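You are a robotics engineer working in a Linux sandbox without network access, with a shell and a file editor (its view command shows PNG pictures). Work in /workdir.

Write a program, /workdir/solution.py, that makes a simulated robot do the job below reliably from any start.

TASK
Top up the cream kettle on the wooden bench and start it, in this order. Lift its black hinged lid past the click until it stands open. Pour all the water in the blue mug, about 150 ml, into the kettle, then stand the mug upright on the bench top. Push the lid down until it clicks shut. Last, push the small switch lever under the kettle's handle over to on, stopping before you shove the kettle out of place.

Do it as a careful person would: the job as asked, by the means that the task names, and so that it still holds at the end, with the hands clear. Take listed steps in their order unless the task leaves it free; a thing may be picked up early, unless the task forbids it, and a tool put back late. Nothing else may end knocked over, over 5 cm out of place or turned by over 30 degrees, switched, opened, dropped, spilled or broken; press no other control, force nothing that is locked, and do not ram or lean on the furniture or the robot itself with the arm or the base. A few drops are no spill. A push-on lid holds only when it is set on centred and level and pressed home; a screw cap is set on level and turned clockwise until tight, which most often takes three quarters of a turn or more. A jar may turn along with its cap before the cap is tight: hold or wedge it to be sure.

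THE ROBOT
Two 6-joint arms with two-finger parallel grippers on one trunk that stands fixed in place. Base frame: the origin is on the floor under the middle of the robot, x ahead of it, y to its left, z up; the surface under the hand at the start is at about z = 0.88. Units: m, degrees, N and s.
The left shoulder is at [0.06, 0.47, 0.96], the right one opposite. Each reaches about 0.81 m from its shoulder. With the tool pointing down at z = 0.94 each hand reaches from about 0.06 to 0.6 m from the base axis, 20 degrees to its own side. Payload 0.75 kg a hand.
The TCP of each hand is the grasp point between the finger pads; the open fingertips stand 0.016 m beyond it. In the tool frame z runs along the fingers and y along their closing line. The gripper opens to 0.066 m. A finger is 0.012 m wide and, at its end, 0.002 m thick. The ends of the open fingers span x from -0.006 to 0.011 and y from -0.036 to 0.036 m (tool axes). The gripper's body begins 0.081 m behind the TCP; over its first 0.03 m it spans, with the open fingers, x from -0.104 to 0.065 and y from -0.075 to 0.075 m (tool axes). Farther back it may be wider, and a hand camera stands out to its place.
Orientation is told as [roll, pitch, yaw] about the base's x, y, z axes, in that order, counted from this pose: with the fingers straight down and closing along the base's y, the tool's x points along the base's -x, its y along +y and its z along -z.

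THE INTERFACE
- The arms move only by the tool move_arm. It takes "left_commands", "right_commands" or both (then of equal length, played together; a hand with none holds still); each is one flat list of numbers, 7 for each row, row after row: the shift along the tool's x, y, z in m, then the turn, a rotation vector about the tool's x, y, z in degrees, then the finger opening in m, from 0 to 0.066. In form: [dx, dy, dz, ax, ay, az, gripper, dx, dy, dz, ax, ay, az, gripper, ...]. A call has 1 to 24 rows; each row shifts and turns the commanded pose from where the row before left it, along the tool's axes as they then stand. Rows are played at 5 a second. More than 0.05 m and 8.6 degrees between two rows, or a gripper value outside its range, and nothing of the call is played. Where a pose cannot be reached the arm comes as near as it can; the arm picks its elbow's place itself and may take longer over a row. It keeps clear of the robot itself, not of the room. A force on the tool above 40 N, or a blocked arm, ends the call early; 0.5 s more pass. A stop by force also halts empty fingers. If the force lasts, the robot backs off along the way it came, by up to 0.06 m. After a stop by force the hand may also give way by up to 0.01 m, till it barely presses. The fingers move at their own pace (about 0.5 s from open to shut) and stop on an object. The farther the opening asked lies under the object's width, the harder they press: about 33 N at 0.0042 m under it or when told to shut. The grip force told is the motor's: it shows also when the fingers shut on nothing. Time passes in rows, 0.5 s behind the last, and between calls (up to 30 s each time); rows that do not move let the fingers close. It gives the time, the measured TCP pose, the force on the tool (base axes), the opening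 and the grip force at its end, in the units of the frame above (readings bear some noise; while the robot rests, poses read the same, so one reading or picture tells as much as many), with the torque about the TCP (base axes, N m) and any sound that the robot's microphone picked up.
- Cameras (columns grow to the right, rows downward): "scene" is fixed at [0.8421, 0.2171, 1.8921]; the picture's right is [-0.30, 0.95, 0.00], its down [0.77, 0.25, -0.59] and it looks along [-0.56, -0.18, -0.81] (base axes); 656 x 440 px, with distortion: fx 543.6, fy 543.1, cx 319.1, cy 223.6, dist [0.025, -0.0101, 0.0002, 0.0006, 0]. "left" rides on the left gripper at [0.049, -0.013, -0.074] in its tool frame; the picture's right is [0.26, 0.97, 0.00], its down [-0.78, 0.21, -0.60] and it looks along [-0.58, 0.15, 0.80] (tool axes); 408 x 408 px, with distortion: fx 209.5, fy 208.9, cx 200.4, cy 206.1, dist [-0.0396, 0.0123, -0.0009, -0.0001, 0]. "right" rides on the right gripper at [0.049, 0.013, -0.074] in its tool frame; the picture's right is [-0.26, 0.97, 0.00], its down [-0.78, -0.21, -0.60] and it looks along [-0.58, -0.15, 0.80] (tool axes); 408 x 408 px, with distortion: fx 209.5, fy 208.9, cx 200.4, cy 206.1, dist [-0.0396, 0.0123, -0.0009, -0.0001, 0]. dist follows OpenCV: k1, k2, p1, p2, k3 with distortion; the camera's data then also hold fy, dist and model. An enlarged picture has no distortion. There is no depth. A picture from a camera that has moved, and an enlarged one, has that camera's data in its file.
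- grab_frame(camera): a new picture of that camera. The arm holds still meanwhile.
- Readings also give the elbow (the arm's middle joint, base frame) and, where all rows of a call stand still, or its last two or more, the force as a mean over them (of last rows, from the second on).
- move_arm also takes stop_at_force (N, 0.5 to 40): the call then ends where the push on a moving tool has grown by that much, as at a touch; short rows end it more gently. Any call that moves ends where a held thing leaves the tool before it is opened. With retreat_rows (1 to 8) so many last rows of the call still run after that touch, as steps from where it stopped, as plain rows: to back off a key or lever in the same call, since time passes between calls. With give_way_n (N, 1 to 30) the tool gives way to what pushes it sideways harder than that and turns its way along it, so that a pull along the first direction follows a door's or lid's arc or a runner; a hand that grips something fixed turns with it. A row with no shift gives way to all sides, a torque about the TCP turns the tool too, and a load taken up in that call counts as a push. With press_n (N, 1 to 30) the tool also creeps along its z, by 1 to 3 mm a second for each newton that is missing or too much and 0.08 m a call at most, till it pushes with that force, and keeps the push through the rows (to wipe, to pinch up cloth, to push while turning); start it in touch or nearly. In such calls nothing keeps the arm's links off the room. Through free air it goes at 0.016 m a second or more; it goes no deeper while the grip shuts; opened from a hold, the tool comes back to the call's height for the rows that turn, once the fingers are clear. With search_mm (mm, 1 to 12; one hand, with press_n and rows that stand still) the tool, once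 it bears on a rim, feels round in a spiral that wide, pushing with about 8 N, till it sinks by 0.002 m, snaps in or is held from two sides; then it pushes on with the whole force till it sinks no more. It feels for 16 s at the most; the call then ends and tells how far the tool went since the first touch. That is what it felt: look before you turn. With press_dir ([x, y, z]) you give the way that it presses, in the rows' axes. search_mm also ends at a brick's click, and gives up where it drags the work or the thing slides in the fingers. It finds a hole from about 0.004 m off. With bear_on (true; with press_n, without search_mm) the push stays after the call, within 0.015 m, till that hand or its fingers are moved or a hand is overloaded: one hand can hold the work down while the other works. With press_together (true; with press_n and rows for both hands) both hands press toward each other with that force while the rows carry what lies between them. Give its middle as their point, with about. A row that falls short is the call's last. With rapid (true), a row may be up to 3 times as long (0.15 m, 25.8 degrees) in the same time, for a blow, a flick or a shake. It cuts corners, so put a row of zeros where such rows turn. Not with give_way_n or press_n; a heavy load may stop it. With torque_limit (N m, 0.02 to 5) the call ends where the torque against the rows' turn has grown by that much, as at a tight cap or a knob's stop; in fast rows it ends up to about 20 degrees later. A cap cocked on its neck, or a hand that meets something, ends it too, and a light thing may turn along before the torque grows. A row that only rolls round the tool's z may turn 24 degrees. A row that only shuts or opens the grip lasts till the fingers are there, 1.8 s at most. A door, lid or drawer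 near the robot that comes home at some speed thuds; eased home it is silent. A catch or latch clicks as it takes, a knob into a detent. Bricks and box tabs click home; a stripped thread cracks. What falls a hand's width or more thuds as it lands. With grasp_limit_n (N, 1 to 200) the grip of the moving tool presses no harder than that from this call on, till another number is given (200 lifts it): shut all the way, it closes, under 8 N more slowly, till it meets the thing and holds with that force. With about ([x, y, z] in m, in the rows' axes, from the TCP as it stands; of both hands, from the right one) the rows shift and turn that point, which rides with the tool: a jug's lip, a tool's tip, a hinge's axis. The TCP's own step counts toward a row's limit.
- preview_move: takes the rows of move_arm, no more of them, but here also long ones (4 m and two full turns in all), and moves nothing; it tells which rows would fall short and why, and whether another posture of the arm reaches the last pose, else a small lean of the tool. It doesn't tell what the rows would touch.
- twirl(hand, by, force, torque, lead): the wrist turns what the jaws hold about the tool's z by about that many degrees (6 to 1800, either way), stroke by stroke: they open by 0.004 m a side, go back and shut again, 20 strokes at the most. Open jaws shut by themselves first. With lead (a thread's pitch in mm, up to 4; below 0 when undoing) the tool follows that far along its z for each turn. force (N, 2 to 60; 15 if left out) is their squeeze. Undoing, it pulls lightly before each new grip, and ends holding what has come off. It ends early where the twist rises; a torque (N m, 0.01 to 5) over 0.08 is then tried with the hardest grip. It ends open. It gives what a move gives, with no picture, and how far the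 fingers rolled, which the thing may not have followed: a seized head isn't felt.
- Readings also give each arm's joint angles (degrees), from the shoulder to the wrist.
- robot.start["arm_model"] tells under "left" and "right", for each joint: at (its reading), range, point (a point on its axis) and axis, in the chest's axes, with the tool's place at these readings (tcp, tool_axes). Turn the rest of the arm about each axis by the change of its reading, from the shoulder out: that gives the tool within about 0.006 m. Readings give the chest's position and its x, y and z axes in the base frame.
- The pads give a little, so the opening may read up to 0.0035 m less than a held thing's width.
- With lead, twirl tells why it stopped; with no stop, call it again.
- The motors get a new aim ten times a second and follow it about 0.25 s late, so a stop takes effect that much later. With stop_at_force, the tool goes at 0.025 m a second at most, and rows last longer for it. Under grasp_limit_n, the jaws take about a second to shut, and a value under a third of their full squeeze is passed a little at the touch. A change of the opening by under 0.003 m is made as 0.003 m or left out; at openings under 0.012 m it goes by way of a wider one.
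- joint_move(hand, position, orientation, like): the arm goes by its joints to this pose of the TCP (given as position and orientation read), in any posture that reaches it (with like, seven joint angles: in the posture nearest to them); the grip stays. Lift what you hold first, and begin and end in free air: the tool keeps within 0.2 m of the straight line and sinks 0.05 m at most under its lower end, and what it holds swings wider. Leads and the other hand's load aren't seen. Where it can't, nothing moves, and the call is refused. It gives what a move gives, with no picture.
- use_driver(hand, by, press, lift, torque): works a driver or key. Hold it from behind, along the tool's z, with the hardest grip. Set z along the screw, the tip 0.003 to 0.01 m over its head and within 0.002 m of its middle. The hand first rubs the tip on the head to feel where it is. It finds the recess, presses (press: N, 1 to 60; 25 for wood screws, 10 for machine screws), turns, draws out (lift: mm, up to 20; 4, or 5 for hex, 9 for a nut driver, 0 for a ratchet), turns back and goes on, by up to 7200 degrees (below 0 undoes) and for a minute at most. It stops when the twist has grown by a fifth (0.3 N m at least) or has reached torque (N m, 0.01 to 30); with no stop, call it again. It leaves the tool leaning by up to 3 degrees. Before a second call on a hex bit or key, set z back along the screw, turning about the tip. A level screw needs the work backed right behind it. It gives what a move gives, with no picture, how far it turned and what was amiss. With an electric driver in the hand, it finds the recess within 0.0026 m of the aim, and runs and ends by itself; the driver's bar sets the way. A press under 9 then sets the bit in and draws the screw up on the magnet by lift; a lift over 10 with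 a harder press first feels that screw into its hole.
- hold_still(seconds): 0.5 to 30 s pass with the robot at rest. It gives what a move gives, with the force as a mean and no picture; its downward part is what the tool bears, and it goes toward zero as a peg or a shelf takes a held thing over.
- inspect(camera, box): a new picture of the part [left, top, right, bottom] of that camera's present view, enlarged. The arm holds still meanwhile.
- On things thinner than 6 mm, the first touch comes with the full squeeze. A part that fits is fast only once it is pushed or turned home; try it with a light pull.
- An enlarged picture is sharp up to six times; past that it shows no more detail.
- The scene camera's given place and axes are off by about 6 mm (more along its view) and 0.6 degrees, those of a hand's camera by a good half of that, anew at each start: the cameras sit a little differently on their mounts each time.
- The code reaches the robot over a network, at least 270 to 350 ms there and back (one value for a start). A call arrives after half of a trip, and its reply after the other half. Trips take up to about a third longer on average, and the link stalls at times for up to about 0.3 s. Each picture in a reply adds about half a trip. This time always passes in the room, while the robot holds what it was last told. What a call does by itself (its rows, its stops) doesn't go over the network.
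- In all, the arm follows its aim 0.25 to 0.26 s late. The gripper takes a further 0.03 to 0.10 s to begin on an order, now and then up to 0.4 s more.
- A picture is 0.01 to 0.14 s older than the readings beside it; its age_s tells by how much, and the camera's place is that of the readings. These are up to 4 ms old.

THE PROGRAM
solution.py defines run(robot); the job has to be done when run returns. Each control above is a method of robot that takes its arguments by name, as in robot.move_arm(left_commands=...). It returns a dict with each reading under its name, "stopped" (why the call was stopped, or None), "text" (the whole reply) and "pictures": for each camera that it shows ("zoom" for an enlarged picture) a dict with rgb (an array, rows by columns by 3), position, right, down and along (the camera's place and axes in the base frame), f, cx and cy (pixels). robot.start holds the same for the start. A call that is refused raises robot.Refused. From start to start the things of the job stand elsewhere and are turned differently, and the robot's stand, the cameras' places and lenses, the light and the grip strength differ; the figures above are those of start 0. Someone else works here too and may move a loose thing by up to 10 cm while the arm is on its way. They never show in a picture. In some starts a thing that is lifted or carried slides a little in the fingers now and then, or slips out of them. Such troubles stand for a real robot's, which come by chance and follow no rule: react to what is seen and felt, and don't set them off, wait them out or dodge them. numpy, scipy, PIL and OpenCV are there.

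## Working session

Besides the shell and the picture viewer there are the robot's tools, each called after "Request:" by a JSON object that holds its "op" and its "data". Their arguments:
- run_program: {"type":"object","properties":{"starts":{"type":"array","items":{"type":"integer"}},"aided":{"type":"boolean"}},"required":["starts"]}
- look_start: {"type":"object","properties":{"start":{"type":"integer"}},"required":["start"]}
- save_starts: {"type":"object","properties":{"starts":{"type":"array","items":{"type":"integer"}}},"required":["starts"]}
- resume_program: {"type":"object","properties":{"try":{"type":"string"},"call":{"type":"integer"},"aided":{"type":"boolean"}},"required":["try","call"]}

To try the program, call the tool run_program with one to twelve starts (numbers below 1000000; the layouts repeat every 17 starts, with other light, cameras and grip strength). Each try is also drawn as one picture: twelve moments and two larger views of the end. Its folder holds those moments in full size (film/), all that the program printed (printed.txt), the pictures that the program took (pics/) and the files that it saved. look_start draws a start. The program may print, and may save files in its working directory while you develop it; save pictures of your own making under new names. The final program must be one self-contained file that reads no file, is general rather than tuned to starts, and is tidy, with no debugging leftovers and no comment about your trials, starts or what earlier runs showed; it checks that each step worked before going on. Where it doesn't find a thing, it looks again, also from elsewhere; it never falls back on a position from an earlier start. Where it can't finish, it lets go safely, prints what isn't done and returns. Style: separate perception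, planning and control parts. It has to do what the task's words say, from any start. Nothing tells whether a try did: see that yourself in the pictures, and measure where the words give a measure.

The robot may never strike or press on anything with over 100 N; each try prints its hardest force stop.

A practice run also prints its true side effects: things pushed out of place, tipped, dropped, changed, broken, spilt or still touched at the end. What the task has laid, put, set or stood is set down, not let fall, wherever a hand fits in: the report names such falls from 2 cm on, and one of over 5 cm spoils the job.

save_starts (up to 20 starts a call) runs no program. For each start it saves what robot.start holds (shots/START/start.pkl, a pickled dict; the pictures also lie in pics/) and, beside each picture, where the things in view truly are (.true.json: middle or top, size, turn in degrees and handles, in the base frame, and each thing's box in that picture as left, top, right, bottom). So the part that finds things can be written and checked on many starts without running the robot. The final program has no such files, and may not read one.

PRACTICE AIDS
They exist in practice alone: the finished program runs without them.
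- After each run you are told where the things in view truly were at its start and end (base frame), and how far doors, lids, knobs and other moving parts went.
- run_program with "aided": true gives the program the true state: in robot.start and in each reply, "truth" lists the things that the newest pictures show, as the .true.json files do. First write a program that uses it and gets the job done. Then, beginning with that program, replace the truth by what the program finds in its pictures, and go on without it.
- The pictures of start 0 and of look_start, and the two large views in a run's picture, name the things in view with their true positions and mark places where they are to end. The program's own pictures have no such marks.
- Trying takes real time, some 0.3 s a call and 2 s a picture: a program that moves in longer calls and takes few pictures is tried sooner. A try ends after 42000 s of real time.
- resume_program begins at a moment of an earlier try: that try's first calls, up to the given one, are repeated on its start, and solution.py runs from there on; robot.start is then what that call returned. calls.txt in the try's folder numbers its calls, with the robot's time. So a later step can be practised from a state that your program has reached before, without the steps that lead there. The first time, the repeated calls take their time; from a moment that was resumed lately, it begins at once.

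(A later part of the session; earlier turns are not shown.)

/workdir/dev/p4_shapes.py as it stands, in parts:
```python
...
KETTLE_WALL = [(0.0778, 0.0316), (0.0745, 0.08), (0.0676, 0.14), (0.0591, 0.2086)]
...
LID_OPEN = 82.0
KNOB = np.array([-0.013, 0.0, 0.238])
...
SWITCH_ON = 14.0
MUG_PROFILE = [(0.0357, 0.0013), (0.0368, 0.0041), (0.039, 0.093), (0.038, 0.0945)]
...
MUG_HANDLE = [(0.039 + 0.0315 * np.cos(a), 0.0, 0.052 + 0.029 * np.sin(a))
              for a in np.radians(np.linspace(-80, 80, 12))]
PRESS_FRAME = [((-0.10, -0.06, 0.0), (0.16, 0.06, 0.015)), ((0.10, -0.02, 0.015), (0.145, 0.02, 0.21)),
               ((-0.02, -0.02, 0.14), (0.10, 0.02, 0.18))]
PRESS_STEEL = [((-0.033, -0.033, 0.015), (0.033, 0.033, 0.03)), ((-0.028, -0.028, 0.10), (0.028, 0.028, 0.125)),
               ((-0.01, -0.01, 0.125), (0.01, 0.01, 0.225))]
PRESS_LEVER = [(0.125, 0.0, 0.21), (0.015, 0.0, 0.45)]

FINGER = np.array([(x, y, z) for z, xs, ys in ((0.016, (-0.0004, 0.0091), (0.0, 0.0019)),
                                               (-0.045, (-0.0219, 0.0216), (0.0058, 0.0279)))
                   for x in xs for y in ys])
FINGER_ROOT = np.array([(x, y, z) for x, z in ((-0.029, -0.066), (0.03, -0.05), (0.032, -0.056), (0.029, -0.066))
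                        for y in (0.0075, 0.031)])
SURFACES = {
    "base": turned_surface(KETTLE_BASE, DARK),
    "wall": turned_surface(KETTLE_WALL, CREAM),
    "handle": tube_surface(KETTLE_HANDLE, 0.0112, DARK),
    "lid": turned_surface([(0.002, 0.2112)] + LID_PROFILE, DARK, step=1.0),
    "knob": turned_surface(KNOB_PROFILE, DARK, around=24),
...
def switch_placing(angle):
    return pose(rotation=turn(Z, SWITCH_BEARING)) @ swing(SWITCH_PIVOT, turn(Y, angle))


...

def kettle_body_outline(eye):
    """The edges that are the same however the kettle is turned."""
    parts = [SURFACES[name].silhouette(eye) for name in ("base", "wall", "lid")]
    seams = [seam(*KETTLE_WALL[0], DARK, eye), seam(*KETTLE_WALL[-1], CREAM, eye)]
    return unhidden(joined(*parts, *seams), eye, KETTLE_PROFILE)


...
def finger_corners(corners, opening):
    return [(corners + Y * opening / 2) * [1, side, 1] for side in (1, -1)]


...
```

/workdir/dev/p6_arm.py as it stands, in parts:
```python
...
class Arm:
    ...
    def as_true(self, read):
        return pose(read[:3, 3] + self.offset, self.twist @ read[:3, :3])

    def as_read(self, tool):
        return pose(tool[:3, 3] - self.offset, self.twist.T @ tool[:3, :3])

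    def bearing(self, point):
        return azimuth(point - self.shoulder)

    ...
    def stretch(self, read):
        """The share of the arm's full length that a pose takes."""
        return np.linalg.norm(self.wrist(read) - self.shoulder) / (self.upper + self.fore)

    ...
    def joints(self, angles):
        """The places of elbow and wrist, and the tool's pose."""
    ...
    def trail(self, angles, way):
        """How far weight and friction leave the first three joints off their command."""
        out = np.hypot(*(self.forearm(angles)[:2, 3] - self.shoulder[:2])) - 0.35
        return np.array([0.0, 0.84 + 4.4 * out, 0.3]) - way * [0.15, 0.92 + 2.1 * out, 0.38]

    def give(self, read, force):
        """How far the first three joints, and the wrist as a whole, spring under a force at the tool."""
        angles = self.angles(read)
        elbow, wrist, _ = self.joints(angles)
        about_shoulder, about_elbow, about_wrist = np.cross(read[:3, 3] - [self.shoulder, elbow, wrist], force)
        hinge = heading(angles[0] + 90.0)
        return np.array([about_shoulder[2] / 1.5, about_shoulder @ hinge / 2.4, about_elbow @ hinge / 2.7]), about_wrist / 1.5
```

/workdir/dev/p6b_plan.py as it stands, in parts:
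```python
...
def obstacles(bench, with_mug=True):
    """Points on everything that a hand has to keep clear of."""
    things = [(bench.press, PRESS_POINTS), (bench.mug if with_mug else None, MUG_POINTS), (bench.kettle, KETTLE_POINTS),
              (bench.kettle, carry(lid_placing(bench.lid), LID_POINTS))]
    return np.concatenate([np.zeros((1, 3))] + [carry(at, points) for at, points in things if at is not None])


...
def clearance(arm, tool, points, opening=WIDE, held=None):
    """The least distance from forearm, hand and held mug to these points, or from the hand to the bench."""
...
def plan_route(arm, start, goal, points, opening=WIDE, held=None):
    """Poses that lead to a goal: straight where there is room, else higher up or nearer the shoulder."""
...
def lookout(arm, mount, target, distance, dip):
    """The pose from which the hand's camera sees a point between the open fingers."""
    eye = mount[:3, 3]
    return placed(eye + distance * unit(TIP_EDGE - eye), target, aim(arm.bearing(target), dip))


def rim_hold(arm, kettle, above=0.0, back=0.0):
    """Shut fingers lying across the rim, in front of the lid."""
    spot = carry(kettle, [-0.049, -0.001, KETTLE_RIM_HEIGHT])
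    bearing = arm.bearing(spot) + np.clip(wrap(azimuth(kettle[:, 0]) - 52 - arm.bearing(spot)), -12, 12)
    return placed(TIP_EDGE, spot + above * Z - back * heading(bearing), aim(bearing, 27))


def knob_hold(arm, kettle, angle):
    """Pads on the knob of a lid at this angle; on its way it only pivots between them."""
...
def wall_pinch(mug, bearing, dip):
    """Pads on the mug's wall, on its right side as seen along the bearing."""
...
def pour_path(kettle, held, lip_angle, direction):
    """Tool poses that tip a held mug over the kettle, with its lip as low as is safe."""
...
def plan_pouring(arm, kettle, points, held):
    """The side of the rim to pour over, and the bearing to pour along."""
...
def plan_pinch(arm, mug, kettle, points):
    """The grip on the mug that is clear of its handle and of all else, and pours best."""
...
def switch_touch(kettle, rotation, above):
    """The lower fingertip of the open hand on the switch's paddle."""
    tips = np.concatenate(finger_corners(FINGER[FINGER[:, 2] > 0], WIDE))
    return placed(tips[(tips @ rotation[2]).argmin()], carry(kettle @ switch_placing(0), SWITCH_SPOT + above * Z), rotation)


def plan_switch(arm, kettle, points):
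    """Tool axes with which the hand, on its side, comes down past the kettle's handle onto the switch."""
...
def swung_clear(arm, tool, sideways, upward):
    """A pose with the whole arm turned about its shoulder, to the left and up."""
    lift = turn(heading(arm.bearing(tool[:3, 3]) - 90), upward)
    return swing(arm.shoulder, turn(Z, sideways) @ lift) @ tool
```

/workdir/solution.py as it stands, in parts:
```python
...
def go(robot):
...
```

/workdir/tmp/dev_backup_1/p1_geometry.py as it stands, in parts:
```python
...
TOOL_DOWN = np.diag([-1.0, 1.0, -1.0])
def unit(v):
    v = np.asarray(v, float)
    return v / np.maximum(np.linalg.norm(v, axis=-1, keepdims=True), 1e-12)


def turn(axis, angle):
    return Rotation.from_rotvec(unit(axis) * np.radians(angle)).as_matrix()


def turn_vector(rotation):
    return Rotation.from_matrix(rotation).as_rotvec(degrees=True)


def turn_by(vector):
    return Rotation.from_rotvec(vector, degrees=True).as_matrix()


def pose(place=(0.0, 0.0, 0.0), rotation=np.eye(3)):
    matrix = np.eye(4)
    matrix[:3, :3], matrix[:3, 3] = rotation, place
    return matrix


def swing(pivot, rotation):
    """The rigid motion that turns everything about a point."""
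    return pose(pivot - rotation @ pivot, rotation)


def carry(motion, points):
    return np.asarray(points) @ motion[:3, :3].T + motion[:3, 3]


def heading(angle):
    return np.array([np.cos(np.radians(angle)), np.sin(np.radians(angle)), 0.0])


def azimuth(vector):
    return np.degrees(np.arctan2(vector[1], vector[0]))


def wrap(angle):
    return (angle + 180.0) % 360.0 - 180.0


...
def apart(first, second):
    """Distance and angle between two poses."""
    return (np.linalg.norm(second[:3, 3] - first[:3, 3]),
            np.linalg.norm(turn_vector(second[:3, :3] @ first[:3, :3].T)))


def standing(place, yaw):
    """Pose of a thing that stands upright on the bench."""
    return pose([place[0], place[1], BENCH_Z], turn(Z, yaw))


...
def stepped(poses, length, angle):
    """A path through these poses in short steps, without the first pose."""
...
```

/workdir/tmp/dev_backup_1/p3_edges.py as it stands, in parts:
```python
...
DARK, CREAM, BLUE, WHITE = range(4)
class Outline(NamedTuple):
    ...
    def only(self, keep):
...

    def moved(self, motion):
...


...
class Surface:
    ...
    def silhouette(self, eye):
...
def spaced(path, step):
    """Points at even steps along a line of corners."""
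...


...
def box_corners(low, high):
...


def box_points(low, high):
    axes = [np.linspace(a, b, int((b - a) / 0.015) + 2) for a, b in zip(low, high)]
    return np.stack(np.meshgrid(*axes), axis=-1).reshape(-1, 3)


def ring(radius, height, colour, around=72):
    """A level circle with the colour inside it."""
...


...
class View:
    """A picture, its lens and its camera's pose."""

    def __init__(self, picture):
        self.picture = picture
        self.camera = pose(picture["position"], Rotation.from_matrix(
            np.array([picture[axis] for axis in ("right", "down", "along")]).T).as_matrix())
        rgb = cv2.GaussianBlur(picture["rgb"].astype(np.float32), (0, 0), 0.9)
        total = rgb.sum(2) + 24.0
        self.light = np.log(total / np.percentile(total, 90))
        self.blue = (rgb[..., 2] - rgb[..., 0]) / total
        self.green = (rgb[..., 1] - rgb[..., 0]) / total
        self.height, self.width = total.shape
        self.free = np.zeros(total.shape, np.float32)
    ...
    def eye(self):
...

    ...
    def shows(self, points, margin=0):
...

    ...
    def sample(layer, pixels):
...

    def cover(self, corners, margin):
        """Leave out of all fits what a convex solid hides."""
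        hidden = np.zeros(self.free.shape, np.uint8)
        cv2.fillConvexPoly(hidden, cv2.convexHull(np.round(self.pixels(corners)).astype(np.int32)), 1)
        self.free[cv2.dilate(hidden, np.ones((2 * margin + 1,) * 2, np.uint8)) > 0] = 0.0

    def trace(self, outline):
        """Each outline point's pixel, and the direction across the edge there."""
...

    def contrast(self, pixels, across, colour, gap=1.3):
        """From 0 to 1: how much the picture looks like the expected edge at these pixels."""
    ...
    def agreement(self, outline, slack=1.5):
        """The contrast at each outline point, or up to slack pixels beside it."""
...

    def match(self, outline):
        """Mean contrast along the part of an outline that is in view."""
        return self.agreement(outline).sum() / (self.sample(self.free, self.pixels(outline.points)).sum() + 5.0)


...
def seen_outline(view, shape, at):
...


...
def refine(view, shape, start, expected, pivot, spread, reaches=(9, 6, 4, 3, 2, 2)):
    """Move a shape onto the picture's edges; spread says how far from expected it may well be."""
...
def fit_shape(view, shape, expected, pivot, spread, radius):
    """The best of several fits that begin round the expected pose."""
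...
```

View /workdir/tmp/a.png

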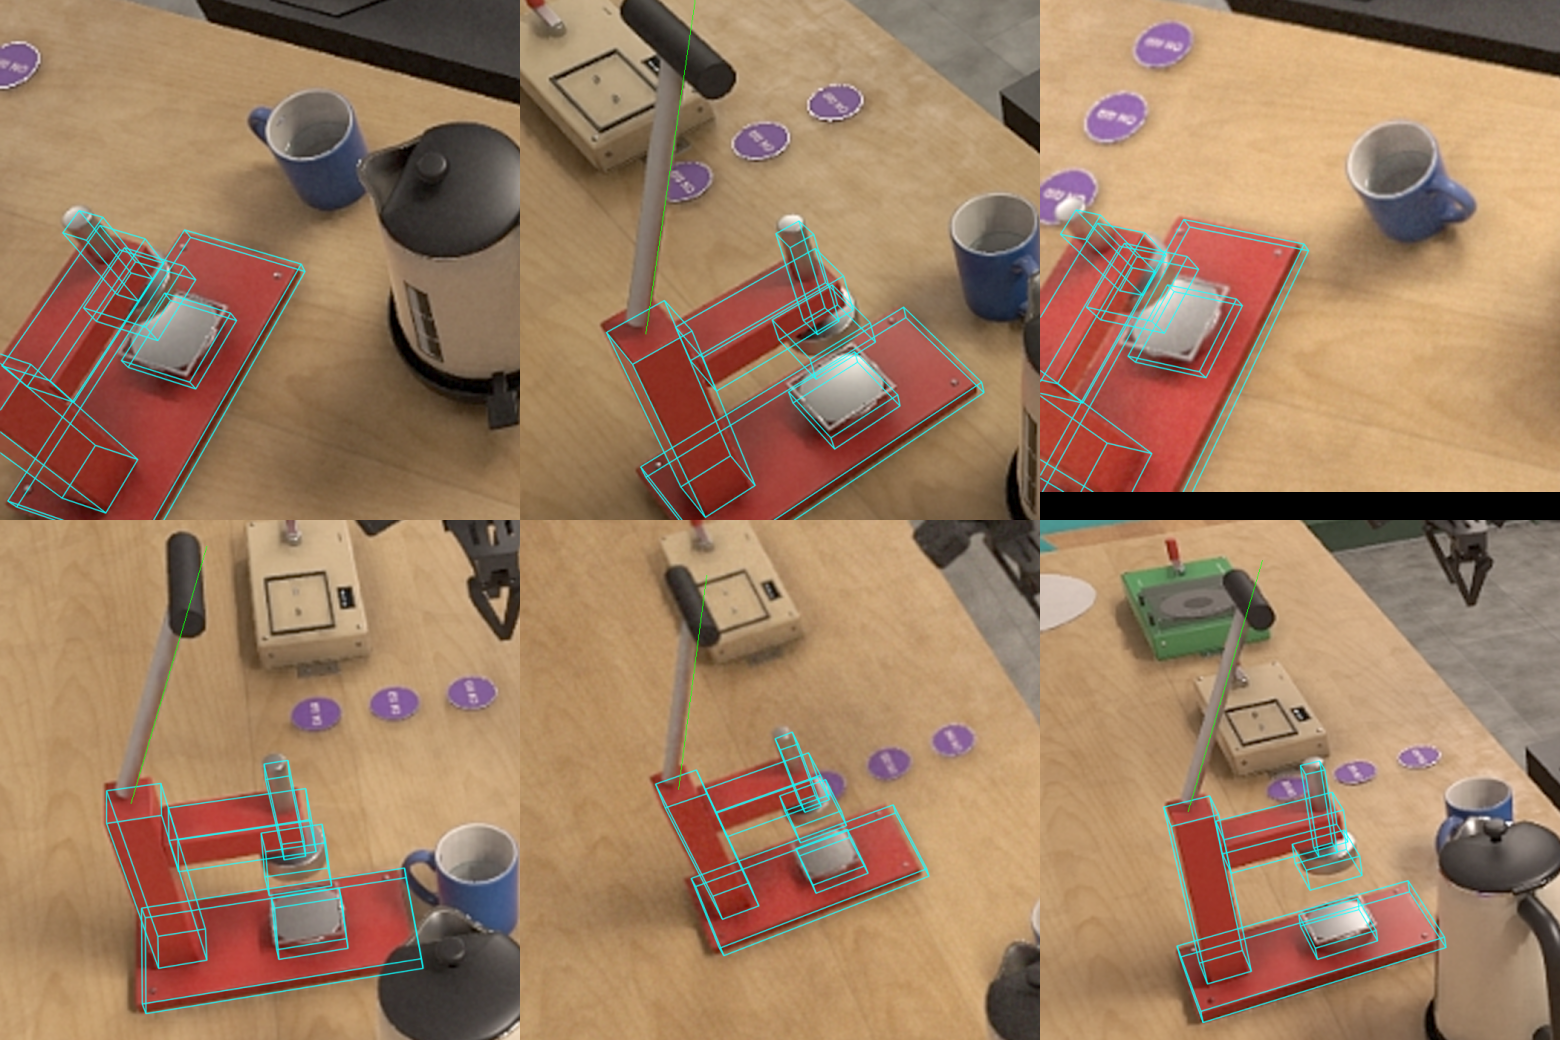

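```bash
cd /workdir/dev; python3 - <<'E'
s=open('p4_shapes.py').read()
s=s.replace('''               ((-0.01, -0.01, 0.125), (0.01, 0.01, 0.225))]
PRESS_LEVER = [(0.125, 0.0, 0.21), (0.015, 0.0, 0.45)]''','''               ((-0.01, -0.01, 0.125), (0.01, 0.01, 0.23)), ((0.021, -0.055, 0.406), (0.049, 0.055, 0.434))]
PRESS_LEVER = [(0.13, 0.0, 0.21), (0.035, 0.0, 0.42)]''')
open('p4_shapes.py','w').write(s)
s=open('p3_edges.py').read()
s=s.replace('''    """A picture, its lens and its camera's pose."""

    def __init__(self, picture):
        self.picture = picture
''','''    """A picture, its lens, its camera's pose, and by how many degrees that may be off."""

    def __init__(self, picture, error=0.7):
        self.picture, self.error = picture, error
''')
open('p3_edges.py','w').write(s)
E
cat > p5_find.py <<'E'
# ---------------------------------------------------------------------------
# Perception: finding the things, and telling the state they are in.
# ---------------------------------------------------------------------------

WORK_AREA = np.array([[0.2, -0.6], [0.8, 0.3]])


def likely_places(view, shape, count):
    """Places on the bench where a round standing shape matches the picture best."""
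    cell, fine = 0.1, 14
    steps = (np.arange(fine) + 0.5) * cell / fine - cell / 2
    shifts = np.stack([*np.meshgrid(steps, steps, indexing="ij"), np.zeros((fine, fine))], axis=-1)
    xs, ys = (np.arange(low + cell / 2, high, cell) for low, high in WORK_AREA.T)
    score = np.zeros((len(xs), fine, len(ys), fine))
    for (i, x), (j, y) in itertools.product(enumerate(xs), enumerate(ys)):
        outline = seen_outline(view, shape, standing((x, y), 0))
        if view.shows(outline.points, margin=-40).any():
            outline = outline.only(slice(None, None, max(1, len(outline.points) // 90)))
            pixels = view.pixels(outline.points + shifts[:, :, None])
            score[i, :, j] = view.contrast(pixels, view.trace(outline)[1], outline.colour, gap=2.5).mean(2)
    score = score.reshape(len(xs) * fine, -1)
    peaks = sorted(np.argwhere(score == maximum_filter(score, size=7)), key=lambda peak: -score[tuple(peak)])
    return [WORK_AREA[0] + (peak + 0.5) * cell / fine for peak in peaks[:count]]


def upright(at):
    return standing(at[:2, 3], azimuth(at[:, 0]))


def standing_spread(view):
    """How far a thing on the bench may seem tilted, turned, shifted and raised in a view."""
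    return [view.error, view.error, 6.0, 0.015, 0.015, min(0.009 * view.error, 0.015)]


def find_kettle(view, lid):
    """The kettle's pose, or None; the view's camera is set right by it."""
    shape, spread, fits = partial(kettle_outline, lid=lid, switch=None), standing_spread(view), []
    body_shape = partial(kettle_body_outline, shut=lid == 0)
    for place in likely_places(view, body_shape, 3):
        rough = standing(place, 0)
        body = refine(view, body_shape, rough, rough, rough[:3, 3], spread).pose
        turned = [body @ pose(rotation=turn(Z, yaw)) for yaw in range(0, 360, 6)]
        at = max(turned, key=lambda at: view.agreement(seen_outline(view, shape, at), slack=3.0).sum())
        fits.append(refine(view, shape, at, upright(at), at[:3, 3], spread))
    fit = max(fits, key=lambda fit: fit.count)
    if fit.support < 0.35 or fit.count < 60:
        return None
    kettle = upright(fit.pose)
    view.camera = kettle @ inv(fit.pose) @ view.camera
    return kettle


def hide_kettle(view, kettle):
    view.cover(carry(kettle, np.concatenate([ring(*corner, DARK, 24).points for corner in KETTLE_WALL])), 1)


def lid_stands_open(view, kettle):
    """True where the dark disc of the open lid shows above the rim."""
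    outline = seen_outline(view, partial(lid_outline, LID_OPEN), kettle)
    return view.match(outline.only(outline.points[:, 2] > BENCH_Z + KNOB[2] + 0.02), slack=3.0) > 0.25


def lamp_glows(view, kettle):
    """True where the dark paddle of the switch shows its bright lamp."""
    face = carry(kettle @ switch_placing(SWITCH_ON), box_points((0.104, -0.006, 0.042), (0.119, 0.006, 0.042), 0.001))
    light = view.sample(view.light, view.pixels(face))
    return light.max() > -0.35 and light.max() - np.median(light) > 0.6


def find_mug(view):
    """The upright mug's pose but for its handle, or None."""
    places = [standing(place, 0) for place in likely_places(view, mug_outline, 3)]
    fits = [refine(view, mug_outline, at, at, at[:3, 3], standing_spread(view)) for at in places]
    fit = max(fits, key=lambda fit: fit.count)
    return fit.pose if fit.support > 0.55 and fit.count > 40 else None


def handle_scores(view, mug):
    """For each whole degree of bearing: how well the blue beside the mug's body suits a handle there."""
    body = carry(mug, np.concatenate([ring(*corner, BLUE, 36).points for corner in MUG_PROFILE]))
    bar = np.concatenate([spaced(MUG_HANDLE, 0.003) + side * Y for side in (-0.003, 0.0, 0.003)])
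    turns = [mug @ pose(rotation=turn(Z, bearing - azimuth(mug[:, 0]))) for bearing in range(360)]
    pixels = view.pixels(np.array([carry(at, bar) for at in turns]))
    blue = np.clip((view.sample(view.blue, pixels) + 0.04) / 0.08, -1, 1)
    return gaussian_filter1d((blue * view.sample(view.free * view.outside(body, 1), pixels)).mean(1), 3, mode="wrap")


def find_press(view):
    """The pose of the red badge press, or None."""
    red = np.clip((-view.green - 0.2) / 0.08, 0, 1) * view.free
    frame = np.concatenate([box_points(*box) for box in PRESS_FRAME])[::3]
    low, high = np.array(PRESS_FRAME[0]) + [[-0.012, -0.012, 0.007], [0.012, 0.012, -0.008]]
    border = spaced(box_corners(low, high)[[0, 2, 6, 4, 0]], 0.01)
    places = np.stack(np.meshgrid(*(np.arange(*span, 0.006) for span in WORK_AREA.T), [BENCH_Z]), -1).reshape(-1, 1, 3)
    inside, outside = (view.sample(red, view.pixels(points + places)).mean(1) for points in (frame, border))
    scores = inside - outside
    return standing(places[scores.argmax(), 0], 0) if scores.max() > 0.1 else None


class Bench:
    """Where the things are, as the cameras last showed them."""

    def __init__(self):
        self.kettle = self.mug = self.press = None
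        self.lid = 0.0
        self.handle = np.zeros(360)

    def note_mug(self, view, seen):
        """Take the mug's place from a view, and its handle's bearing from all views since it last moved."""
        if self.mug is None or apart(self.mug, seen)[0] > 0.02:
            self.handle = 0.2 * self.handle
        self.handle = self.handle + handle_scores(view, seen)
        self.mug = standing(seen[:2, 3], self.handle.argmax())
E
python3 - <<'E'
s=open('/workdir/dev/p3_edges.py').read()
s=s.replace('''def box_points(low, high):
    axes = [np.linspace(a, b, int((b - a) / 0.015) + 2)''','''def box_points(low, high, step=0.015):
    axes = [np.linspace(a, b, int((b - a) / step) + 2)''')
s=s.replace('''    def cover(self, corners, margin):
        """Leave out of all fits what a convex solid hides."""
        hidden = np.zeros(self.free.shape, np.uint8)
        cv2.fillConvexPoly(hidden, cv2.convexHull(np.round(self.pixels(corners)).astype(np.int32)), 1)
        self.free[cv2.dilate(hidden, np.ones((2 * margin + 1,) * 2, np.uint8)) > 0] = 0.0
''','''    def outside(self, corners, margin):
        """The pixels that lie more than a margin off a convex solid."""
        solid = np.zeros(self.free.shape, np.uint8)
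        cv2.fillConvexPoly(solid, cv2.convexHull(np.round(self.pixels(corners)).astype(np.int32)), 1)
        return cv2.dilate(solid, np.ones((2 * margin + 1,) * 2, np.uint8)) == 0

    def cover(self, corners, margin):
        """Leave out of all fits what a convex solid hides."""
        self.free *= self.outside(corners, margin)
''')
s=s.replace('''    def match(self, outline):
        """Mean contrast along the part of an outline that is in view."""
        return self.agreement(outline).sum() /''','''    def match(self, outline, slack=1.5):
        """Mean contrast along the part of an outline that is in view."""
        return self.agreement(outline, slack).sum() /''')
open('/workdir/dev/p3_edges.py','w').write(s)
s=open('/workdir/dev/p4_shapes.py').read()
s=s.replace('''def kettle_body_outline(eye):
    """The edges that are the same however the kettle is turned."""
    parts = [SURFACES[name].silhouette(eye) for name in ("base", "wall", "lid")]
''','''def kettle_body_outline(eye, shut):
    """The edges that are the same however the kettle is turned."""
    parts = [SURFACES[name].silhouette(eye) for name in ["base", "wall"] + ["lid"] * shut]
''')
open('/workdir/dev/p4_shapes.py','w').write(s)
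E
cat > p7_hand.py <<'E'
# ---------------------------------------------------------------------------
# Control: the link to the robot, and one arm with its gripper and camera.
# ---------------------------------------------------------------------------

SIDES = ("left", "right")


class Trouble(Exception):
    """A step has not worked."""


class Link:
    """The robot's latest readings, the poses it was last told, and the clicks it has heard."""

    def __init__(self, robot):
        self.robot, self.reading, self.clicks = robot, robot.start, 0
        self.commands = {side: self.read(side) for side in SIDES}

    def read(self, side):
        angles = Rotation.from_euler("xyz", self.reading[side + "_orientation"], degrees=True)
        return pose(self.reading[side + "_position"], angles.as_matrix() @ TOOL_DOWN)

    def call(self, name, **arguments):
        try:
            reply = getattr(self.robot, name)(**arguments)
        except self.robot.Refused as refusal:
            raise Trouble(f"the robot refused a call: {refusal}") from refusal
        self.clicks += any(line.startswith("heard") and "click" in line for line in reply["text"].splitlines())
        return reply

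    def picture(self, camera):
        return self.call("grab_frame", camera=camera)["pictures"][camera]

    def wait(self, seconds):
        self.reading = self.call("hold_still", seconds=seconds)

    def play(self, side, commands, opening):
        """Send commanded poses as rows. A stop leaves both hands told to stay where they are."""
        path = stepped([self.commands[side], *commands], 0.045, 8.0)
        for first in range(0, len(path), 24):
            rows = []
            for command in path[first:first + 24]:
                step = inv(self.commands[side]) @ command
                rows += [*step[:3, 3], *turn_vector(step[:3, :3]), opening]
                self.commands[side] = command
            self.reading = self.call("move_arm", **{side + "_commands": [float(value) for value in rows]})
            if self.reading["stopped"]:
                self.commands = {side: self.read(side) for side in SIDES}
                raise Trouble(self.reading["stopped"])


class Hand:
    """Takes and gives true poses, which differ from the read ones by what its camera last showed."""

    def __init__(self, link, side):
        start = link.robot.start
        self.link, self.side, self.arm = link, side, Arm(start, side)
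        self.opening, self.weight, self.held = WIDE, 0.0, None
        self.way, self.trim, self.wrist_trim = np.zeros(3), np.zeros(3), np.eye(3)
        view = View(start["pictures"][side])
        fingers = fit_shape(view, fingers_outline, self.read, view.eye, [0.3] * 3 + [0.003] * 3, 15)
        self.mount = inv(fingers.pose if fingers.support > 0.6 else self.read) @ view.camera

    @property
    def read(self):
        return self.link.read(self.side)

    @property
    def tool(self):
        return self.arm.as_true(self.read)

    @property
    def width(self):
        return self.link.reading[self.side + "_grip_width"]

    def led(self, path, force):
        """Commands that lead the soft joints by as much as they will trail along a path of read poses."""
        commands, before = [], self.arm.angles(self.read)[:3]
        for read in path:
            angles = self.arm.angles(read)[:3]
            moving = np.abs(angles - before) > 0.04
            self.way, before = np.where(moving, np.sign(angles - before), self.way), np.where(moving, angles, before)
            joint_give, wrist_give = self.arm.give(read, force)
            forearm = self.arm.forearm(angles)
            ahead = self.arm.forearm(angles - self.arm.trail(angles, self.way) + self.trim + joint_give)
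            wrist = self.wrist_trim @ turn_by(wrist_give @ forearm[:3, :3])
            commands.append(ahead @ pose(rotation=wrist) @ inv(forearm) @ read)
        return commands

    def move(self, *tools, step=0.025, angle=6.0, push=(0.0, 0.0, 0.0)):
        """Go through these poses, so far and by such an angle in a row, pushing with a force in N."""
        path = stepped([self.read, *map(self.arm.as_read, tools)], step, angle)
        self.link.play(self.side, self.led(path, np.array(push) + self.weight * Z), self.opening)

    def learn(self, tool, gain=0.7):
        """Trim the lead by how far the arm, in free air, has come to rest off a pose."""
        reads = self.arm.as_read(tool), self.read
        angles = [self.arm.angles(read)[:3] for read in reads]
        wrists = [(inv(self.arm.forearm(joints)) @ read)[:3, :3] for joints, read in zip(angles, reads)]
        self.trim = np.clip(self.trim + gain * (angles[0] - angles[1]), -3.0, 3.0)
        wrist_trim = turn_vector(self.wrist_trim) + gain * turn_vector(wrists[0] @ wrists[1].T)
        self.wrist_trim = turn_by(np.clip(wrist_trim, -4.0, 4.0))

    def settle(self, *tools, tolerance=0.002, **pace):
        """Move through free air until the hand rests at the last of these poses."""
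        for _ in range(5):
            self.move(*tools, **pace)
            tools = tools[-1:]
            self.learn(tools[0])
            if apart(self.tool, tools[0])[0] < tolerance:
                return
        if apart(self.tool, tools[0])[0] > tolerance + 0.008:
            raise Trouble(f"the {self.side} hand doesn't get to its place")

    def grip(self, opening):
        self.opening = opening
        self.link.play(self.side, [self.link.commands[self.side]] * 2, opening)

    def look(self):
        """A picture with the camera at its true pose, and the fingers left out."""
        view = View(self.link.picture(self.side), error=3.0)
        view.camera = self.tool @ self.mount
        for finger in finger_corners(np.r_[FINGER, FINGER_ROOT], self.width):
            view.cover(carry(self.tool, finger), 3)
        return view

    def fit(self, view, shape, expected):
        """Where a view shows a thing, allowing for the error in the hand's pose."""
        return fit_shape(view, shape, expected, self.tool[:3, 3], [4.0] * 3 + [0.015] * 3, 45)

    def correct(self, view, seen, known):
        """Take a thing that a view shows at one pose to be truly at another."""
        tool = known @ inv(seen) @ self.tool
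        self.arm.offset, self.arm.twist = tool[:3, 3] - self.read[:3, 3], tool[:3, :3] @ self.read[:3, :3].T
        view.camera = tool @ self.mount
E
cat > p8_job.py <<'E'
# ---------------------------------------------------------------------------
# Control: keeping watch over the bench.
# ---------------------------------------------------------------------------

SEARCH_SPOTS = [("right", (0.43, -0.27)), ("left", (0.45, -0.03)), ("right", (0.47, -0.1)),
                ("right", (0.38, -0.45)), ("left", (0.42, 0.12))]


class Watch:
    """Moves the hands through free air, and takes the pictures that keep the bench's state up to date."""

    def __init__(self, link):
        self.link, self.bench = link, Bench()
        self.hands = {side: Hand(link, side) for side in SIDES}
        self.scene_camera = None

    def travel(self, hand, goal, tolerance=0.004):
        points = obstacles(self.bench, with_mug=hand.held is None)
        route = plan_route(hand.arm, hand.tool, goal, points, hand.opening, hand.held)
        pace = {} if hand.held is None else {"step": 0.012, "angle": 3.0}
        hand.settle(*route, tolerance=tolerance, **pace)

    def look_at(self, hand, target, distance, dip):
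        hand.opening = WIDE
        self.travel(hand, lookout(hand.arm, hand.mount, target, distance, dip), tolerance=0.02)
        return hand.look()

    def scene(self):
        view = View(self.link.picture("scene"))
        if self.scene_camera is not None:
            view.camera, view.error = self.scene_camera, 0.05
        return view

    def views(self):
        """Pictures of the bench from one viewpoint after another."""
        yield self.scene()
        for side, spot in SEARCH_SPOTS:
            yield self.look_at(self.hands[side], np.array([*spot, BENCH_Z + 0.08]), 0.4, 66)

    def first_look(self):
        view = View(self.link.robot.start["pictures"]["scene"])
        self.bench.kettle = find_kettle(view, self.bench.lid)
        if self.bench.kettle is not None:
            self.scene_camera = view.camera
            hide_kettle(view, self.bench.kettle)
        self.bench.press = find_press(view)
        mug = find_mug(view)
        if mug is not None:
            self.bench.note_mug(view, mug)

    def locate_kettle(self):
        for view in self.views():
            kettle = find_kettle(view, self.bench.lid)
            if kettle is not None:
                self.bench.kettle = kettle
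                return
        raise Trouble("the kettle isn't to be seen")

    def locate_mug(self):
        for view in self.views():
            hide_kettle(view, self.bench.kettle)
            mug = find_mug(view)
            if mug is not None:
                self.bench.note_mug(view, mug)
                return
        raise Trouble("no upright mug is to be seen")

    def sight_kettle(self, hand, view, switch=0.0, leeway=0.025):
        """Correct a hand's pose by the kettle."""
        kettle = self.bench.kettle
        fit = hand.fit(view, partial(kettle_outline, lid=self.bench.lid, switch=switch), kettle)
        shift = apart(kettle @ inv(fit.pose) @ hand.tool, hand.tool)
        if fit.support < 0.4 or fit.count < 30 or shift[0] > leeway or shift[1] > 10:
            raise Trouble(f"the {hand.side} camera doesn't show the kettle where it was")
        hand.correct(view, fit.pose, kettle)

    def stand_by(self, hand):
        """Take a hand to where it is clear of the work and sees the whole kettle."""
        return self.look_at(hand, carry(self.bench.kettle, 0.18 * Z), 0.36, 55)

    def sight_mug(self, hand, view):
        """Correct a hand's tilt and height by the mug, and the mug's place by the hand."""
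        fit = hand.fit(view, mug_outline, self.bench.mug)
        if fit.support < 0.55 or fit.count < 35 or tilt_of(fit.pose) > 10:
            raise Trouble("the hand's camera doesn't show the mug standing where it was")
        level = swing(hand.tool[:3, 3], turn_by(np.degrees(np.cross(fit.pose[:3, 2], Z))))
        mug = upright(level @ fit.pose)
        hand.correct(view, fit.pose, mug)
        self.bench.note_mug(view, mug)

    def sight_held(self, hand):
        """See how the mug now lies in the fingers."""
        tool = hand.tool
        fit = fit_shape(hand.look(), mug_outline, tool @ hand.held, tool[:3, 3], [5.0] * 3 + [0.004] * 3, 24)
        if fit.support < 0.5 or hand.width < 0.002:
            raise Trouble("the mug isn't in the fingers")
        hand.held = inv(tool) @ fit.pose


# ---------------------------------------------------------------------------
# Control: the steps of the job.
# ---------------------------------------------------------------------------

MUG_WEIGHT, WATER_WEIGHT = 2.5, 1.5


class Job:
    def __init__(self, robot):
        self.link = Link(robot)
        self.watch = Watch(self.link)
        self.bench = self.watch.bench
        self.left, self.right = (self.watch.hands[side] for side in SIDES)
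        self.poured = False

    def get_ready(self, *hands):
        self.watch.locate_kettle()
        for hand in hands:
            self.watch.sight_kettle(hand, self.watch.stand_by(hand), switch=None, leeway=0.045)

    def open_lid(self):
        self.get_ready(self.right, self.left)
        try:
            self.hold_kettle()
            try:
                self.take_knob()
                self.unlatch_lid()
                self.swing_lid(range(20, 81, 10))
            finally:
                self.leave_knob()
        finally:
            self.right.move(pose(0.04 * Z) @ self.right.tool, step=0.01)
        self.bench.lid = LID_OPEN
        view = self.watch.stand_by(self.left)
        self.watch.sight_kettle(self.left, view, leeway=0.045)
        if not lid_stands_open(view, self.bench.kettle):
            self.bench.lid = 0.0
            raise Trouble("the lid doesn't stand open")

    def hold_kettle(self):
        hand, kettle = self.right, self.bench.kettle
        for above, back in ((0.06, 0.08), (0.02, 0.025)):
            self.watch.travel(hand, rim_hold(hand.arm, kettle, above, back))
            self.watch.sight_kettle(hand, hand.look())
        hand.opening = 0.0
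        hand.settle(rim_hold(hand.arm, kettle, 0.006))
        hand.move(rim_hold(hand.arm, kettle, -0.006), step=0.004)
        self.press_rim(8.0)

    def press_rim(self, force):
        hold = rim_hold(self.right.arm, self.bench.kettle, -0.006)
        self.right.move(hold, push=-force * Z)
        if apart(self.right.tool, hold)[0] > 0.009 + 0.0004 * force:
            raise Trouble("the fingers don't rest on the kettle's rim")

    def take_knob(self):
        hand = self.left
        grasp = knob_hold(hand.arm, self.bench.kettle, min(self.bench.lid, 80.0))
        for above, back in ((0.045, 0.09), (0.008, 0.025)):
            self.watch.travel(hand, pose(above * Z) @ grasp @ pose(-back * Z))
            self.watch.sight_kettle(hand, hand.look())
        hand.opening = 0.04
        hand.settle(grasp)
        hand.grip(0.0)
        self.check_knob()

    def check_knob(self):
        if not 0.015 < self.left.width < 0.028:
            raise Trouble("the lid's knob isn't in the fingers")

    def unlatch_lid(self):
        """Pull on the knob, harder by steps, until the catch lets go."""
        start, rim = self.left.tool, self.right.tool
        up = self.bench.kettle[:3, :3] @ unit([0.25, 0.0, 1.0])
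        for pull in np.arange(1.0, 26.0, 1.5):
            if pull > 7.0:
                self.press_rim(pull + 2.0)
            self.left.move(pose(0.003 * up) @ start, push=pull * up)
            self.check_knob()
            if self.right.tool[2, 3] > rim[2, 3] + 0.008:
                raise Trouble("the kettle rises with its lid")
            if apart(self.left.tool, start)[0] > 0.006 + 0.0006 * pull:
                return
        raise Trouble("the lid's catch doesn't let go")

    def swing_lid(self, angles):
        self.left.move(*(knob_hold(self.left.arm, self.bench.kettle, angle) for angle in angles), step=0.008, angle=3.0)
        self.check_knob()

    def leave_knob(self):
        hand = self.left
        hand.move(hand.tool)
        hand.grip(0.045)
        hand.move(pose(0.01 * Z) @ hand.tool @ pose(-0.06 * Z), step=0.015)

    def top_up(self):
        self.get_ready(self.right)
        self.watch.locate_mug()
        try:
            self.take_mug()
            self.pour()
        finally:
            self.stand_mug()

    def take_mug(self):
        hand, bench = self.right, self.bench
        self.watch.sight_mug(hand, self.watch.look_at(hand, carry(bench.mug, 0.06 * Z), 0.28, 78))
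        points, planned = obstacles(bench, with_mug=False), bench.mug
        pinch = plan_pinch(hand.arm, planned, bench.kettle, points)
        for above, back in ((0.11, 0.05), (0.045, 0.0)):
            self.watch.travel(hand, pose(above * Z - back * heading(pinch.bearing)) @ wall_pinch(bench.mug, *pinch[1:]))
            self.watch.sight_mug(hand, hand.look())
            shift, turned = apart(bench.mug, planned)
            if shift > 0.02 or turned > 20:
                raise Trouble("the mug stands otherwise than it was first seen")
        grasp = wall_pinch(bench.mug, *pinch[1:])
        hand.opening = 0.03
        hand.settle(pose(0.03 * Z) @ grasp)
        hand.settle(grasp, step=0.01)
        hand.grip(0.0)
        if not 0.002 < hand.width < 0.009:
            raise Trouble("the mug's wall isn't between the fingers")
        hand.held, hand.weight = inv(hand.tool) @ bench.mug, MUG_WEIGHT + WATER_WEIGHT
        hand.settle(pose(0.05 * Z) @ grasp, tolerance=0.004, step=0.008)
        self.watch.sight_held(hand)

    def pour(self):
        hand, bench = self.right, self.bench
        plan = plan_pouring(hand.arm, bench.kettle, obstacles(bench, with_mug=False), hand.held)
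        passed = pour_path(bench.kettle, hand.held, *plan[1:])[:1]
        self.watch.travel(hand, passed[0])
        try:
            for stage in range(1, len(POUR_STAGES)):
                self.watch.sight_held(hand)
                passed.append(pour_path(bench.kettle, hand.held, *plan[1:])[stage])
                hand.weight = MUG_WEIGHT + WATER_WEIGHT * np.interp(POUR_STAGES[stage][0], [58, 85], [1, 0])
                hand.move(passed[-1], step=0.006, angle=2.0)
            self.link.wait(2.5)
            self.watch.sight_held(hand)
            if tilt_of(hand.tool @ hand.held) < 99:
                raise Trouble("the mug hasn't tipped far enough to be empty")
            self.poured = True
        finally:
            hand.move(*passed[-2::-1], passed[0], step=0.012, angle=5.0)

    def stand_mug(self):
        """Set the mug down where it stood, if it is in the hand, and let go."""
        hand, bench = self.right, self.bench
        if hand.held is not None and hand.width > 0.002:
            for height in (0.06, 0.02):
                self.watch.sight_held(hand)
                self.watch.travel(hand, pose(height * Z) @ bench.mug @ inv(hand.held), tolerance=0.003)
            rest = pose(-0.004 * Z) @ bench.mug @ inv(hand.held)
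            hand.move(rest, step=0.004)
            hand.weight = 0.0
            hand.move(rest)
        hand.held, hand.weight = None, 0.0
        hand.grip(0.03)
        hand.move(pose(0.05 * Z) @ hand.tool, step=0.01)
        self.watch.sight_mug(hand, self.watch.look_at(hand, carry(bench.mug, 0.06 * Z), 0.28, 78))

    def shut_lid(self):
        self.watch.stand_by(self.right)
        self.get_ready(self.left)
        hand = self.left
        try:
            self.take_knob()
            clicks = self.link.clicks
            self.swing_lid([*range(70, 0, -10), 4])
            self.bench.lid = 0.0
            for push in (0, 2, 4, 6, 9, 12, 15, 19, 23):
                hand.move(knob_hold(hand.arm, self.bench.kettle, -1), push=-push * Z)
                if self.link.clicks > clicks:
                    return
            raise Trouble("the lid doesn't click shut")
        finally:
            self.leave_knob()

    def switch_on(self):
        self.get_ready(self.left)
        hand, kettle = self.left, self.bench.kettle
        passed = []
        try:
            for sideways, upward in ((6.0, 11.0), (3.0, 4.0), (1.0, 1.2)):
                if len(passed) < 2:
                    rotation = plan_switch(hand.arm, kettle, obstacles(self.bench))
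                station = swung_clear(hand.arm, switch_touch(kettle, rotation, 0.012), sideways, upward)
                if passed:
                    hand.settle(station, tolerance=0.004, step=0.012)
                else:
                    self.watch.travel(hand, station)
                passed.append(station)
                self.watch.sight_kettle(hand, hand.look())
            clicks = self.link.clicks
            hand.settle(switch_touch(kettle, rotation, 0.01), step=0.006)
            hand.move(switch_touch(kettle, rotation, 0.0), step=0.003)
            for push in np.arange(0.0, 13.0, 1.5):
                hand.move(switch_touch(kettle, rotation, -0.004), push=-push * Z)
                if self.link.clicks > clicks or hand.tool[2, 3] < switch_touch(kettle, rotation, -0.014)[2, 3]:
                    break
            hand.move(switch_touch(kettle, rotation, 0.012), passed.pop(), passed[-1], step=0.008)
            view = hand.look()
            self.watch.sight_kettle(hand, view, switch=SWITCH_ON)
            if not lamp_glows(view, kettle):
                raise Trouble("the switch's lamp is dark")
        finally:
            hand.move(*passed[::-1], step=0.012)
        self.watch.stand_by(hand)
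E
python3 - <<'E'
s=open('/workdir/dev/p1_geometry.py').read()
s=s.replace('''def standing(place, yaw):''','''def tilt_of(at):
    return np.degrees(np.arccos(np.clip(at[2, 2], -1, 1)))


def standing(place, yaw):''')
open('/workdir/dev/p1_geometry.py','w').write(s)
E
cat > lab2.py <<'E'
"""experiment harness"""
from base import *
for f in ['p4_shapes','p5_find','p6_arm','p6b_plan','p7_hand','p8_job']: exec(open(f'/workdir/dev/{f}.py').read())
def truth(r): return {t['name']:t for t in r.get('truth',[])}
def true_kettle(T): 
    k=T['kettle']; return standing(np.array(k['centre'])-0.031*heading(k['yaw']),k['yaw'])
def true_mug(T): 
    k=T['mug']; return standing(np.array(k['centre'])-0.019*heading(k['yaw']),k['yaw'])
def load(s):
    st=pickle.load(open(f'/workdir/shots/{s}/start.pkl','rb')); T={t['name']:t for t in json.load(open(f'/workdir/shots/{s}/pics/000_scene.true.json'))['things']}
    return st,T
def true_press(T): return standing(T['badge press ram']['centre'],0)
def true_bench(T,lid=0.0):
    b=Bench(); b.kettle,b.mug,b.press,b.lid=true_kettle(T),true_mug(T),true_press(T),lid; return b
E
cat > tfind.py <<'E'
from lab2 import *
np.set_printoptions(precision=1)
for s in eval(sys.argv[1]):
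    st,T=load(s); K=true_kettle(T); M=true_mug(T); P=true_press(T); t=time.time()
    v=View(st['pictures']['scene']); k=find_kettle(v,0); t1=time.time()-t
    if k is None: print(s,'no kettle'); continue
    d=(k-K)[:3,3]; hide_kettle(v,k); p=find_press(v); t2=time.time()-t; m=find_mug(v)
    o=f'{s} k {d[:2]*1000} yaw {azimuth(k[:,0])-90:.1f} | press {None if p is None else ((p-P)[:2,3]-d[:2])*1000} | mug '
    if m is not None: 
        h=handle_scores(v,m); o+=f'{((m-M)[:2,3]-d[:2])*1000} handle {wrap(h.argmax()-T["mug"]["yaw"]):.0f} {h.max():.2f}'
    print(o,'%.1f %.1f %.1f'%(t1,t2,time.time()-t))
E
cat > tplan.py <<'E'
from lab2 import *
for s in eval(sys.argv[1]):
    st,T=load(s); b=true_bench(T,82); K,M=b.kettle,b.mug; R=Arm(st,'right'); L=Arm(st,'left'); t=time.time()
    pts=obstacles(b,False); o=plan_pinch(R,M,K,pts); G=wall_pinch(M,*o[1:]); held=inv(G)@M; pl=plan_pouring(R,K,pts,held); path=pour_path(K,held,*pl[1:])
    A=np.array([R.angles(p) for p in path]); t1=time.time()-t
    r=plan_route(R,pose(0.05*Z)@G,path[0],pts,0,held); rp=stepped([pose(0.05*Z)@G,*r],0.01,5)
    b.lid=0; t=time.time(); p2=obstacles(b); rot=plan_switch(L,K,p2); S=switch_touch(K,rot,-0.011); e,w,_=L.joints(L.angles(S))
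    print(s,'%.2f sw %d dip %d h %d room %.3f'%(o.cost,o.bearing-R.bearing(M[:3,3]),o.dip,wrap(azimuth(M[:,0])-o.bearing+90),clearance(R,G,pts,0.035)),'| route %d room %.3f str %.2f'%(len(r),min(clearance(R,p,pts,0,held) for p in rp),max(R.stretch(p) for p in rp)),'| pour %.2f aside %d swerve %d str %.2f room %.3f'%(pl.cost,wrap(pl.lip_angle-azimuth(-inv(held)[:3,3])),pl.direction-R.bearing(K[:3,3])-90,max(R.stretch(p) for p in path),min(clearance(R,p,pts,0.01) for p in path)),A[-1,3:].round(),'| sw %d dip %d str %.3f room %.3f h %.3f'%(azimuth(rot[:,2])-L.bearing(S[:3,3]),-np.degrees(np.arcsin(rot[2,2])),L.stretch(S),clearance(L,S,p2),0.4*e[2]+0.6*w[2]),'%.1f %.1f'%(t1,time.time()-t))
E
python3 tfind.py "range(17)" & python3 tplan.py "range(17)" > /workdir/tmp/plan.txt; wait; cat /workdir/tmp/plan.txt
```

```text
0 k [-3.4 -8.8] yaw 0.5 | press [4.4 4.8] | mug [-1.9 -3.9] handle -2 0.38 1.2 2.2 2.5
1 k [1.1 6.9] yaw -0.2 | press [ 7.9 -4.9] | mug [2.4 1.1] handle -4 0.30 1.1 1.9 2.2
2 k [-7.1 -8.2] yaw 0.2 | press [ 8.1 -5.8] | mug [-0.9 -5. ] handle 168 0.00 1.1 1.9 2.2
3 k [-1.1 -2.3] yaw -0.2 | press [14.1 -1.7] | mug [ 1.5 -3.1] handle -1 0.76 1.1 1.9 2.2
4 k [ 3.6 -6.4] yaw 0.4 | press [ 3.4 -5.6] | mug [0.1 0.8] handle -30 0.00 1.2 1.9 2.3
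5 k [ 8.3 13.3] yaw 0.6 | press [ 6.7 10.7] | mug [-2.  2.] handle -2 0.14 1.1 1.8 2.2
6 k [-4.  -6.7] yaw -0.2 | press [ 7.  -7.3] | mug [ 2.1 -5.6] handle 0 0.61 1.1 1.9 2.2
7 k [18.   9.5] yaw 0.8 | press [7.  2.5] | mug [6.  7.3] handle -6 0.00 1.1 1.9 2.3
8 k [  2.1 -13.1] yaw 1.2 | press [-25.1   5.1] | mug [ 1. -1.] handle 3 0.12 1.2 2.0 2.4
9 k [-7.4 -3.4] yaw -0.5 | press [ 2.4 -4.6] | mug [-0.4 -4.1] handle 172 0.00 1.1 1.9 2.2
10 k [-11.7  -9.5] yaw -0.4 | press [ 6.7 -6.5] | mug [-2.9 -6.5] handle 1 0.24 1.1 1.9 2.4
11 k [8.5 6.4] yaw 0.5 | press [ 0.5 -0.4] | mug [ 3.8 -3.4] handle 154 0.00 1.1 1.9 2.3
12 k [ -4.2 -12.7] yaw -0.7 | press [  3.2 -11.3] | mug [0.6 1.3] handle 1 0.05 1.1 1.6 1.9
13 k [-9.1 10.6] yaw -0.3 | press [10.1  3.4] | mug [0.3 4.4] handle -1 0.11 1.0 1.5 2.0
14 k [ 1.8 -3.9] yaw 0.2 | press [-0.8 -4.1] | mug [-0.3 -3.5] handle 168 0.00 1.1 1.8 2.2
15 k [ 3.6 -8.8] yaw 0.4 | press [ 9.4 -7.2] | mug [0.7 0.5] handle -2 0.00 1.1 1.6 1.9
16 k [ 5.2 -6.8] yaw -0.1 | press [ 7.8 -1.2] | mug [0.2 0.4] handle 12 0.00 1.1 1.8 2.1
0 0.16 sw 40 dip 46 h -72 room 0.065 | route 2 room 0.019 str 0.83 | pour 0.76 aside 0 swerve 0 str 0.84 room 0.019 [-135.   58.   38.] | sw -21 dip 30 str 0.942 room 0.011 h 1.071 1.5 0.5
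1 0.02 sw -10 dip 54 h 53 room 0.072 | route 2 room 0.018 str 0.86 | pour 0.66 aside 0 swerve 10 str 0.86 room 0.022 [-138.   59.   44.] | sw -27 dip 30 str 0.895 room 0.016 h 1.083 1.4 0.6
2 0.99 sw 20 dip 46 h -61 room 0.026 | route 1 room 0.018 str 0.88 | pour 0.58 aside 0 swerve 0 str 0.90 room 0.022 [-135.   55.   37.] | sw -30 dip 30 str 0.904 room 0.015 h 1.080 1.4 0.5
3 0.07 sw -20 dip 46 h -91 room 0.100 | route 2 room 0.019 str 0.87 | pour 0.58 aside 0 swerve 0 str 0.89 room 0.022 [-135.   55.   37.] | sw -30 dip 30 str 0.916 room 0.016 h 1.077 1.4 0.6
4 0.13 sw 29 dip 46 h 120 room 0.063 | route 2 room 0.019 str 0.86 | pour 0.63 aside 0 swerve 0 str 0.87 room 0.021 [-135.   56.   38.] | sw -30 dip 30 str 0.935 room 0.016 h 1.072 1.5 0.5
5 0.07 sw -20 dip 46 h 94 room 0.068 | route 1 room 0.018 str 0.79 | pour 0.57 aside 0 swerve 0 str 0.81 room 0.022 [-135.   59.   38.] | sw -27 dip 30 str 0.896 room 0.016 h 1.083 1.4 0.5
6 0.01 sw -10 dip 54 h 52 room 0.052 | route 2 room 0.019 str 0.87 | pour 0.61 aside 0 swerve 9 str 0.87 room 0.023 [-138.   58.   44.] | sw -28 dip 30 str 0.876 room 0.016 h 1.087 1.4 0.6
7 0.12 sw 30 dip 46 h 110 room 0.100 | route 2 room 0.019 str 0.86 | pour 0.62 aside 0 swerve 0 str 0.87 room 0.022 [-135.   56.   38.] | sw -30 dip 30 str 0.933 room 0.016 h 1.073 1.5 0.5
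8 0.08 sw 20 dip 46 h 118 room 0.075 | route 1 room 0.019 str 0.89 | pour 0.58 aside 0 swerve 0 str 0.90 room 0.022 [-135.   55.   37.] | sw -47 dip 33 str 0.851 room 0.019 h 1.101 1.5 0.5
9 0.41 sw -60 dip 38 h 53 room 0.076 | route 1 room 0.019 str 0.84 | pour 0.49 aside 0 swerve -10 str 0.88 room 0.023 [-133.   55.   32.] | sw -47 dip 30 str 0.856 room 0.019 h 1.093 1.4 0.5
10 0.24 sw -30 dip 38 h -108 room 0.084 | route 1 room 0.019 str 0.86 | pour 0.53 aside 0 swerve -10 str 0.90 room 0.022 [-132.   54.   31.] | sw -33 dip 30 str 0.886 room 0.016 h 1.085 1.6 0.5
11 0.27 sw 40 dip 38 h -74 room 0.059 | route 2 room 0.019 str 0.89 | pour 0.78 aside 0 swerve 0 str 0.91 room 0.023 [-145.   45.   45.] | sw -27 dip 30 str 0.958 room 0.011 h 1.065 1.4 0.5
12 0.19 sw 20 dip 38 h -96 room 0.088 | route 2 room 0.019 str 0.93 | pour 1.03 aside 0 swerve 0 str 0.94 room 0.023 [-144.   43.   43.] | sw -36 dip 30 str 0.941 room 0.016 h 1.070 1.4 0.6
13 0.19 sw 19 dip 38 h 67 room 0.088 | route 1 room 0.017 str 0.91 | pour 0.82 aside 0 swerve 0 str 0.92 room 0.022 [-145.   44.   44.] | sw -36 dip 30 str 0.854 room 0.016 h 1.092 1.4 0.5
14 1.16 sw 29 dip 38 h -64 room 0.023 | route 1 room 0.018 str 0.94 | pour 1.15 aside 0 swerve 0 str 0.95 room 0.023 [-144.   42.   43.] | sw -36 dip 30 str 0.939 room 0.015 h 1.070 1.3 0.5
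15 0.17 sw 40 dip 46 h 119 room 0.066 | route 2 room 0.018 str 0.85 | pour 0.73 aside 0 swerve 0 str 0.85 room 0.020 [-135.   57.   38.] | sw -27 dip 30 str 0.950 room 0.015 h 1.067 1.4 0.6
16 0.74 sw -70 dip 38 h -140 room 0.038 | route 2 room 0.019 str 0.92 | pour 1.62 aside 0 swerve -10 str 0.93 room 0.024 [-133.   54.   31.] | sw -33 dip 30 str 0.896 room 0.016 h 1.083 1.6 0.5
```

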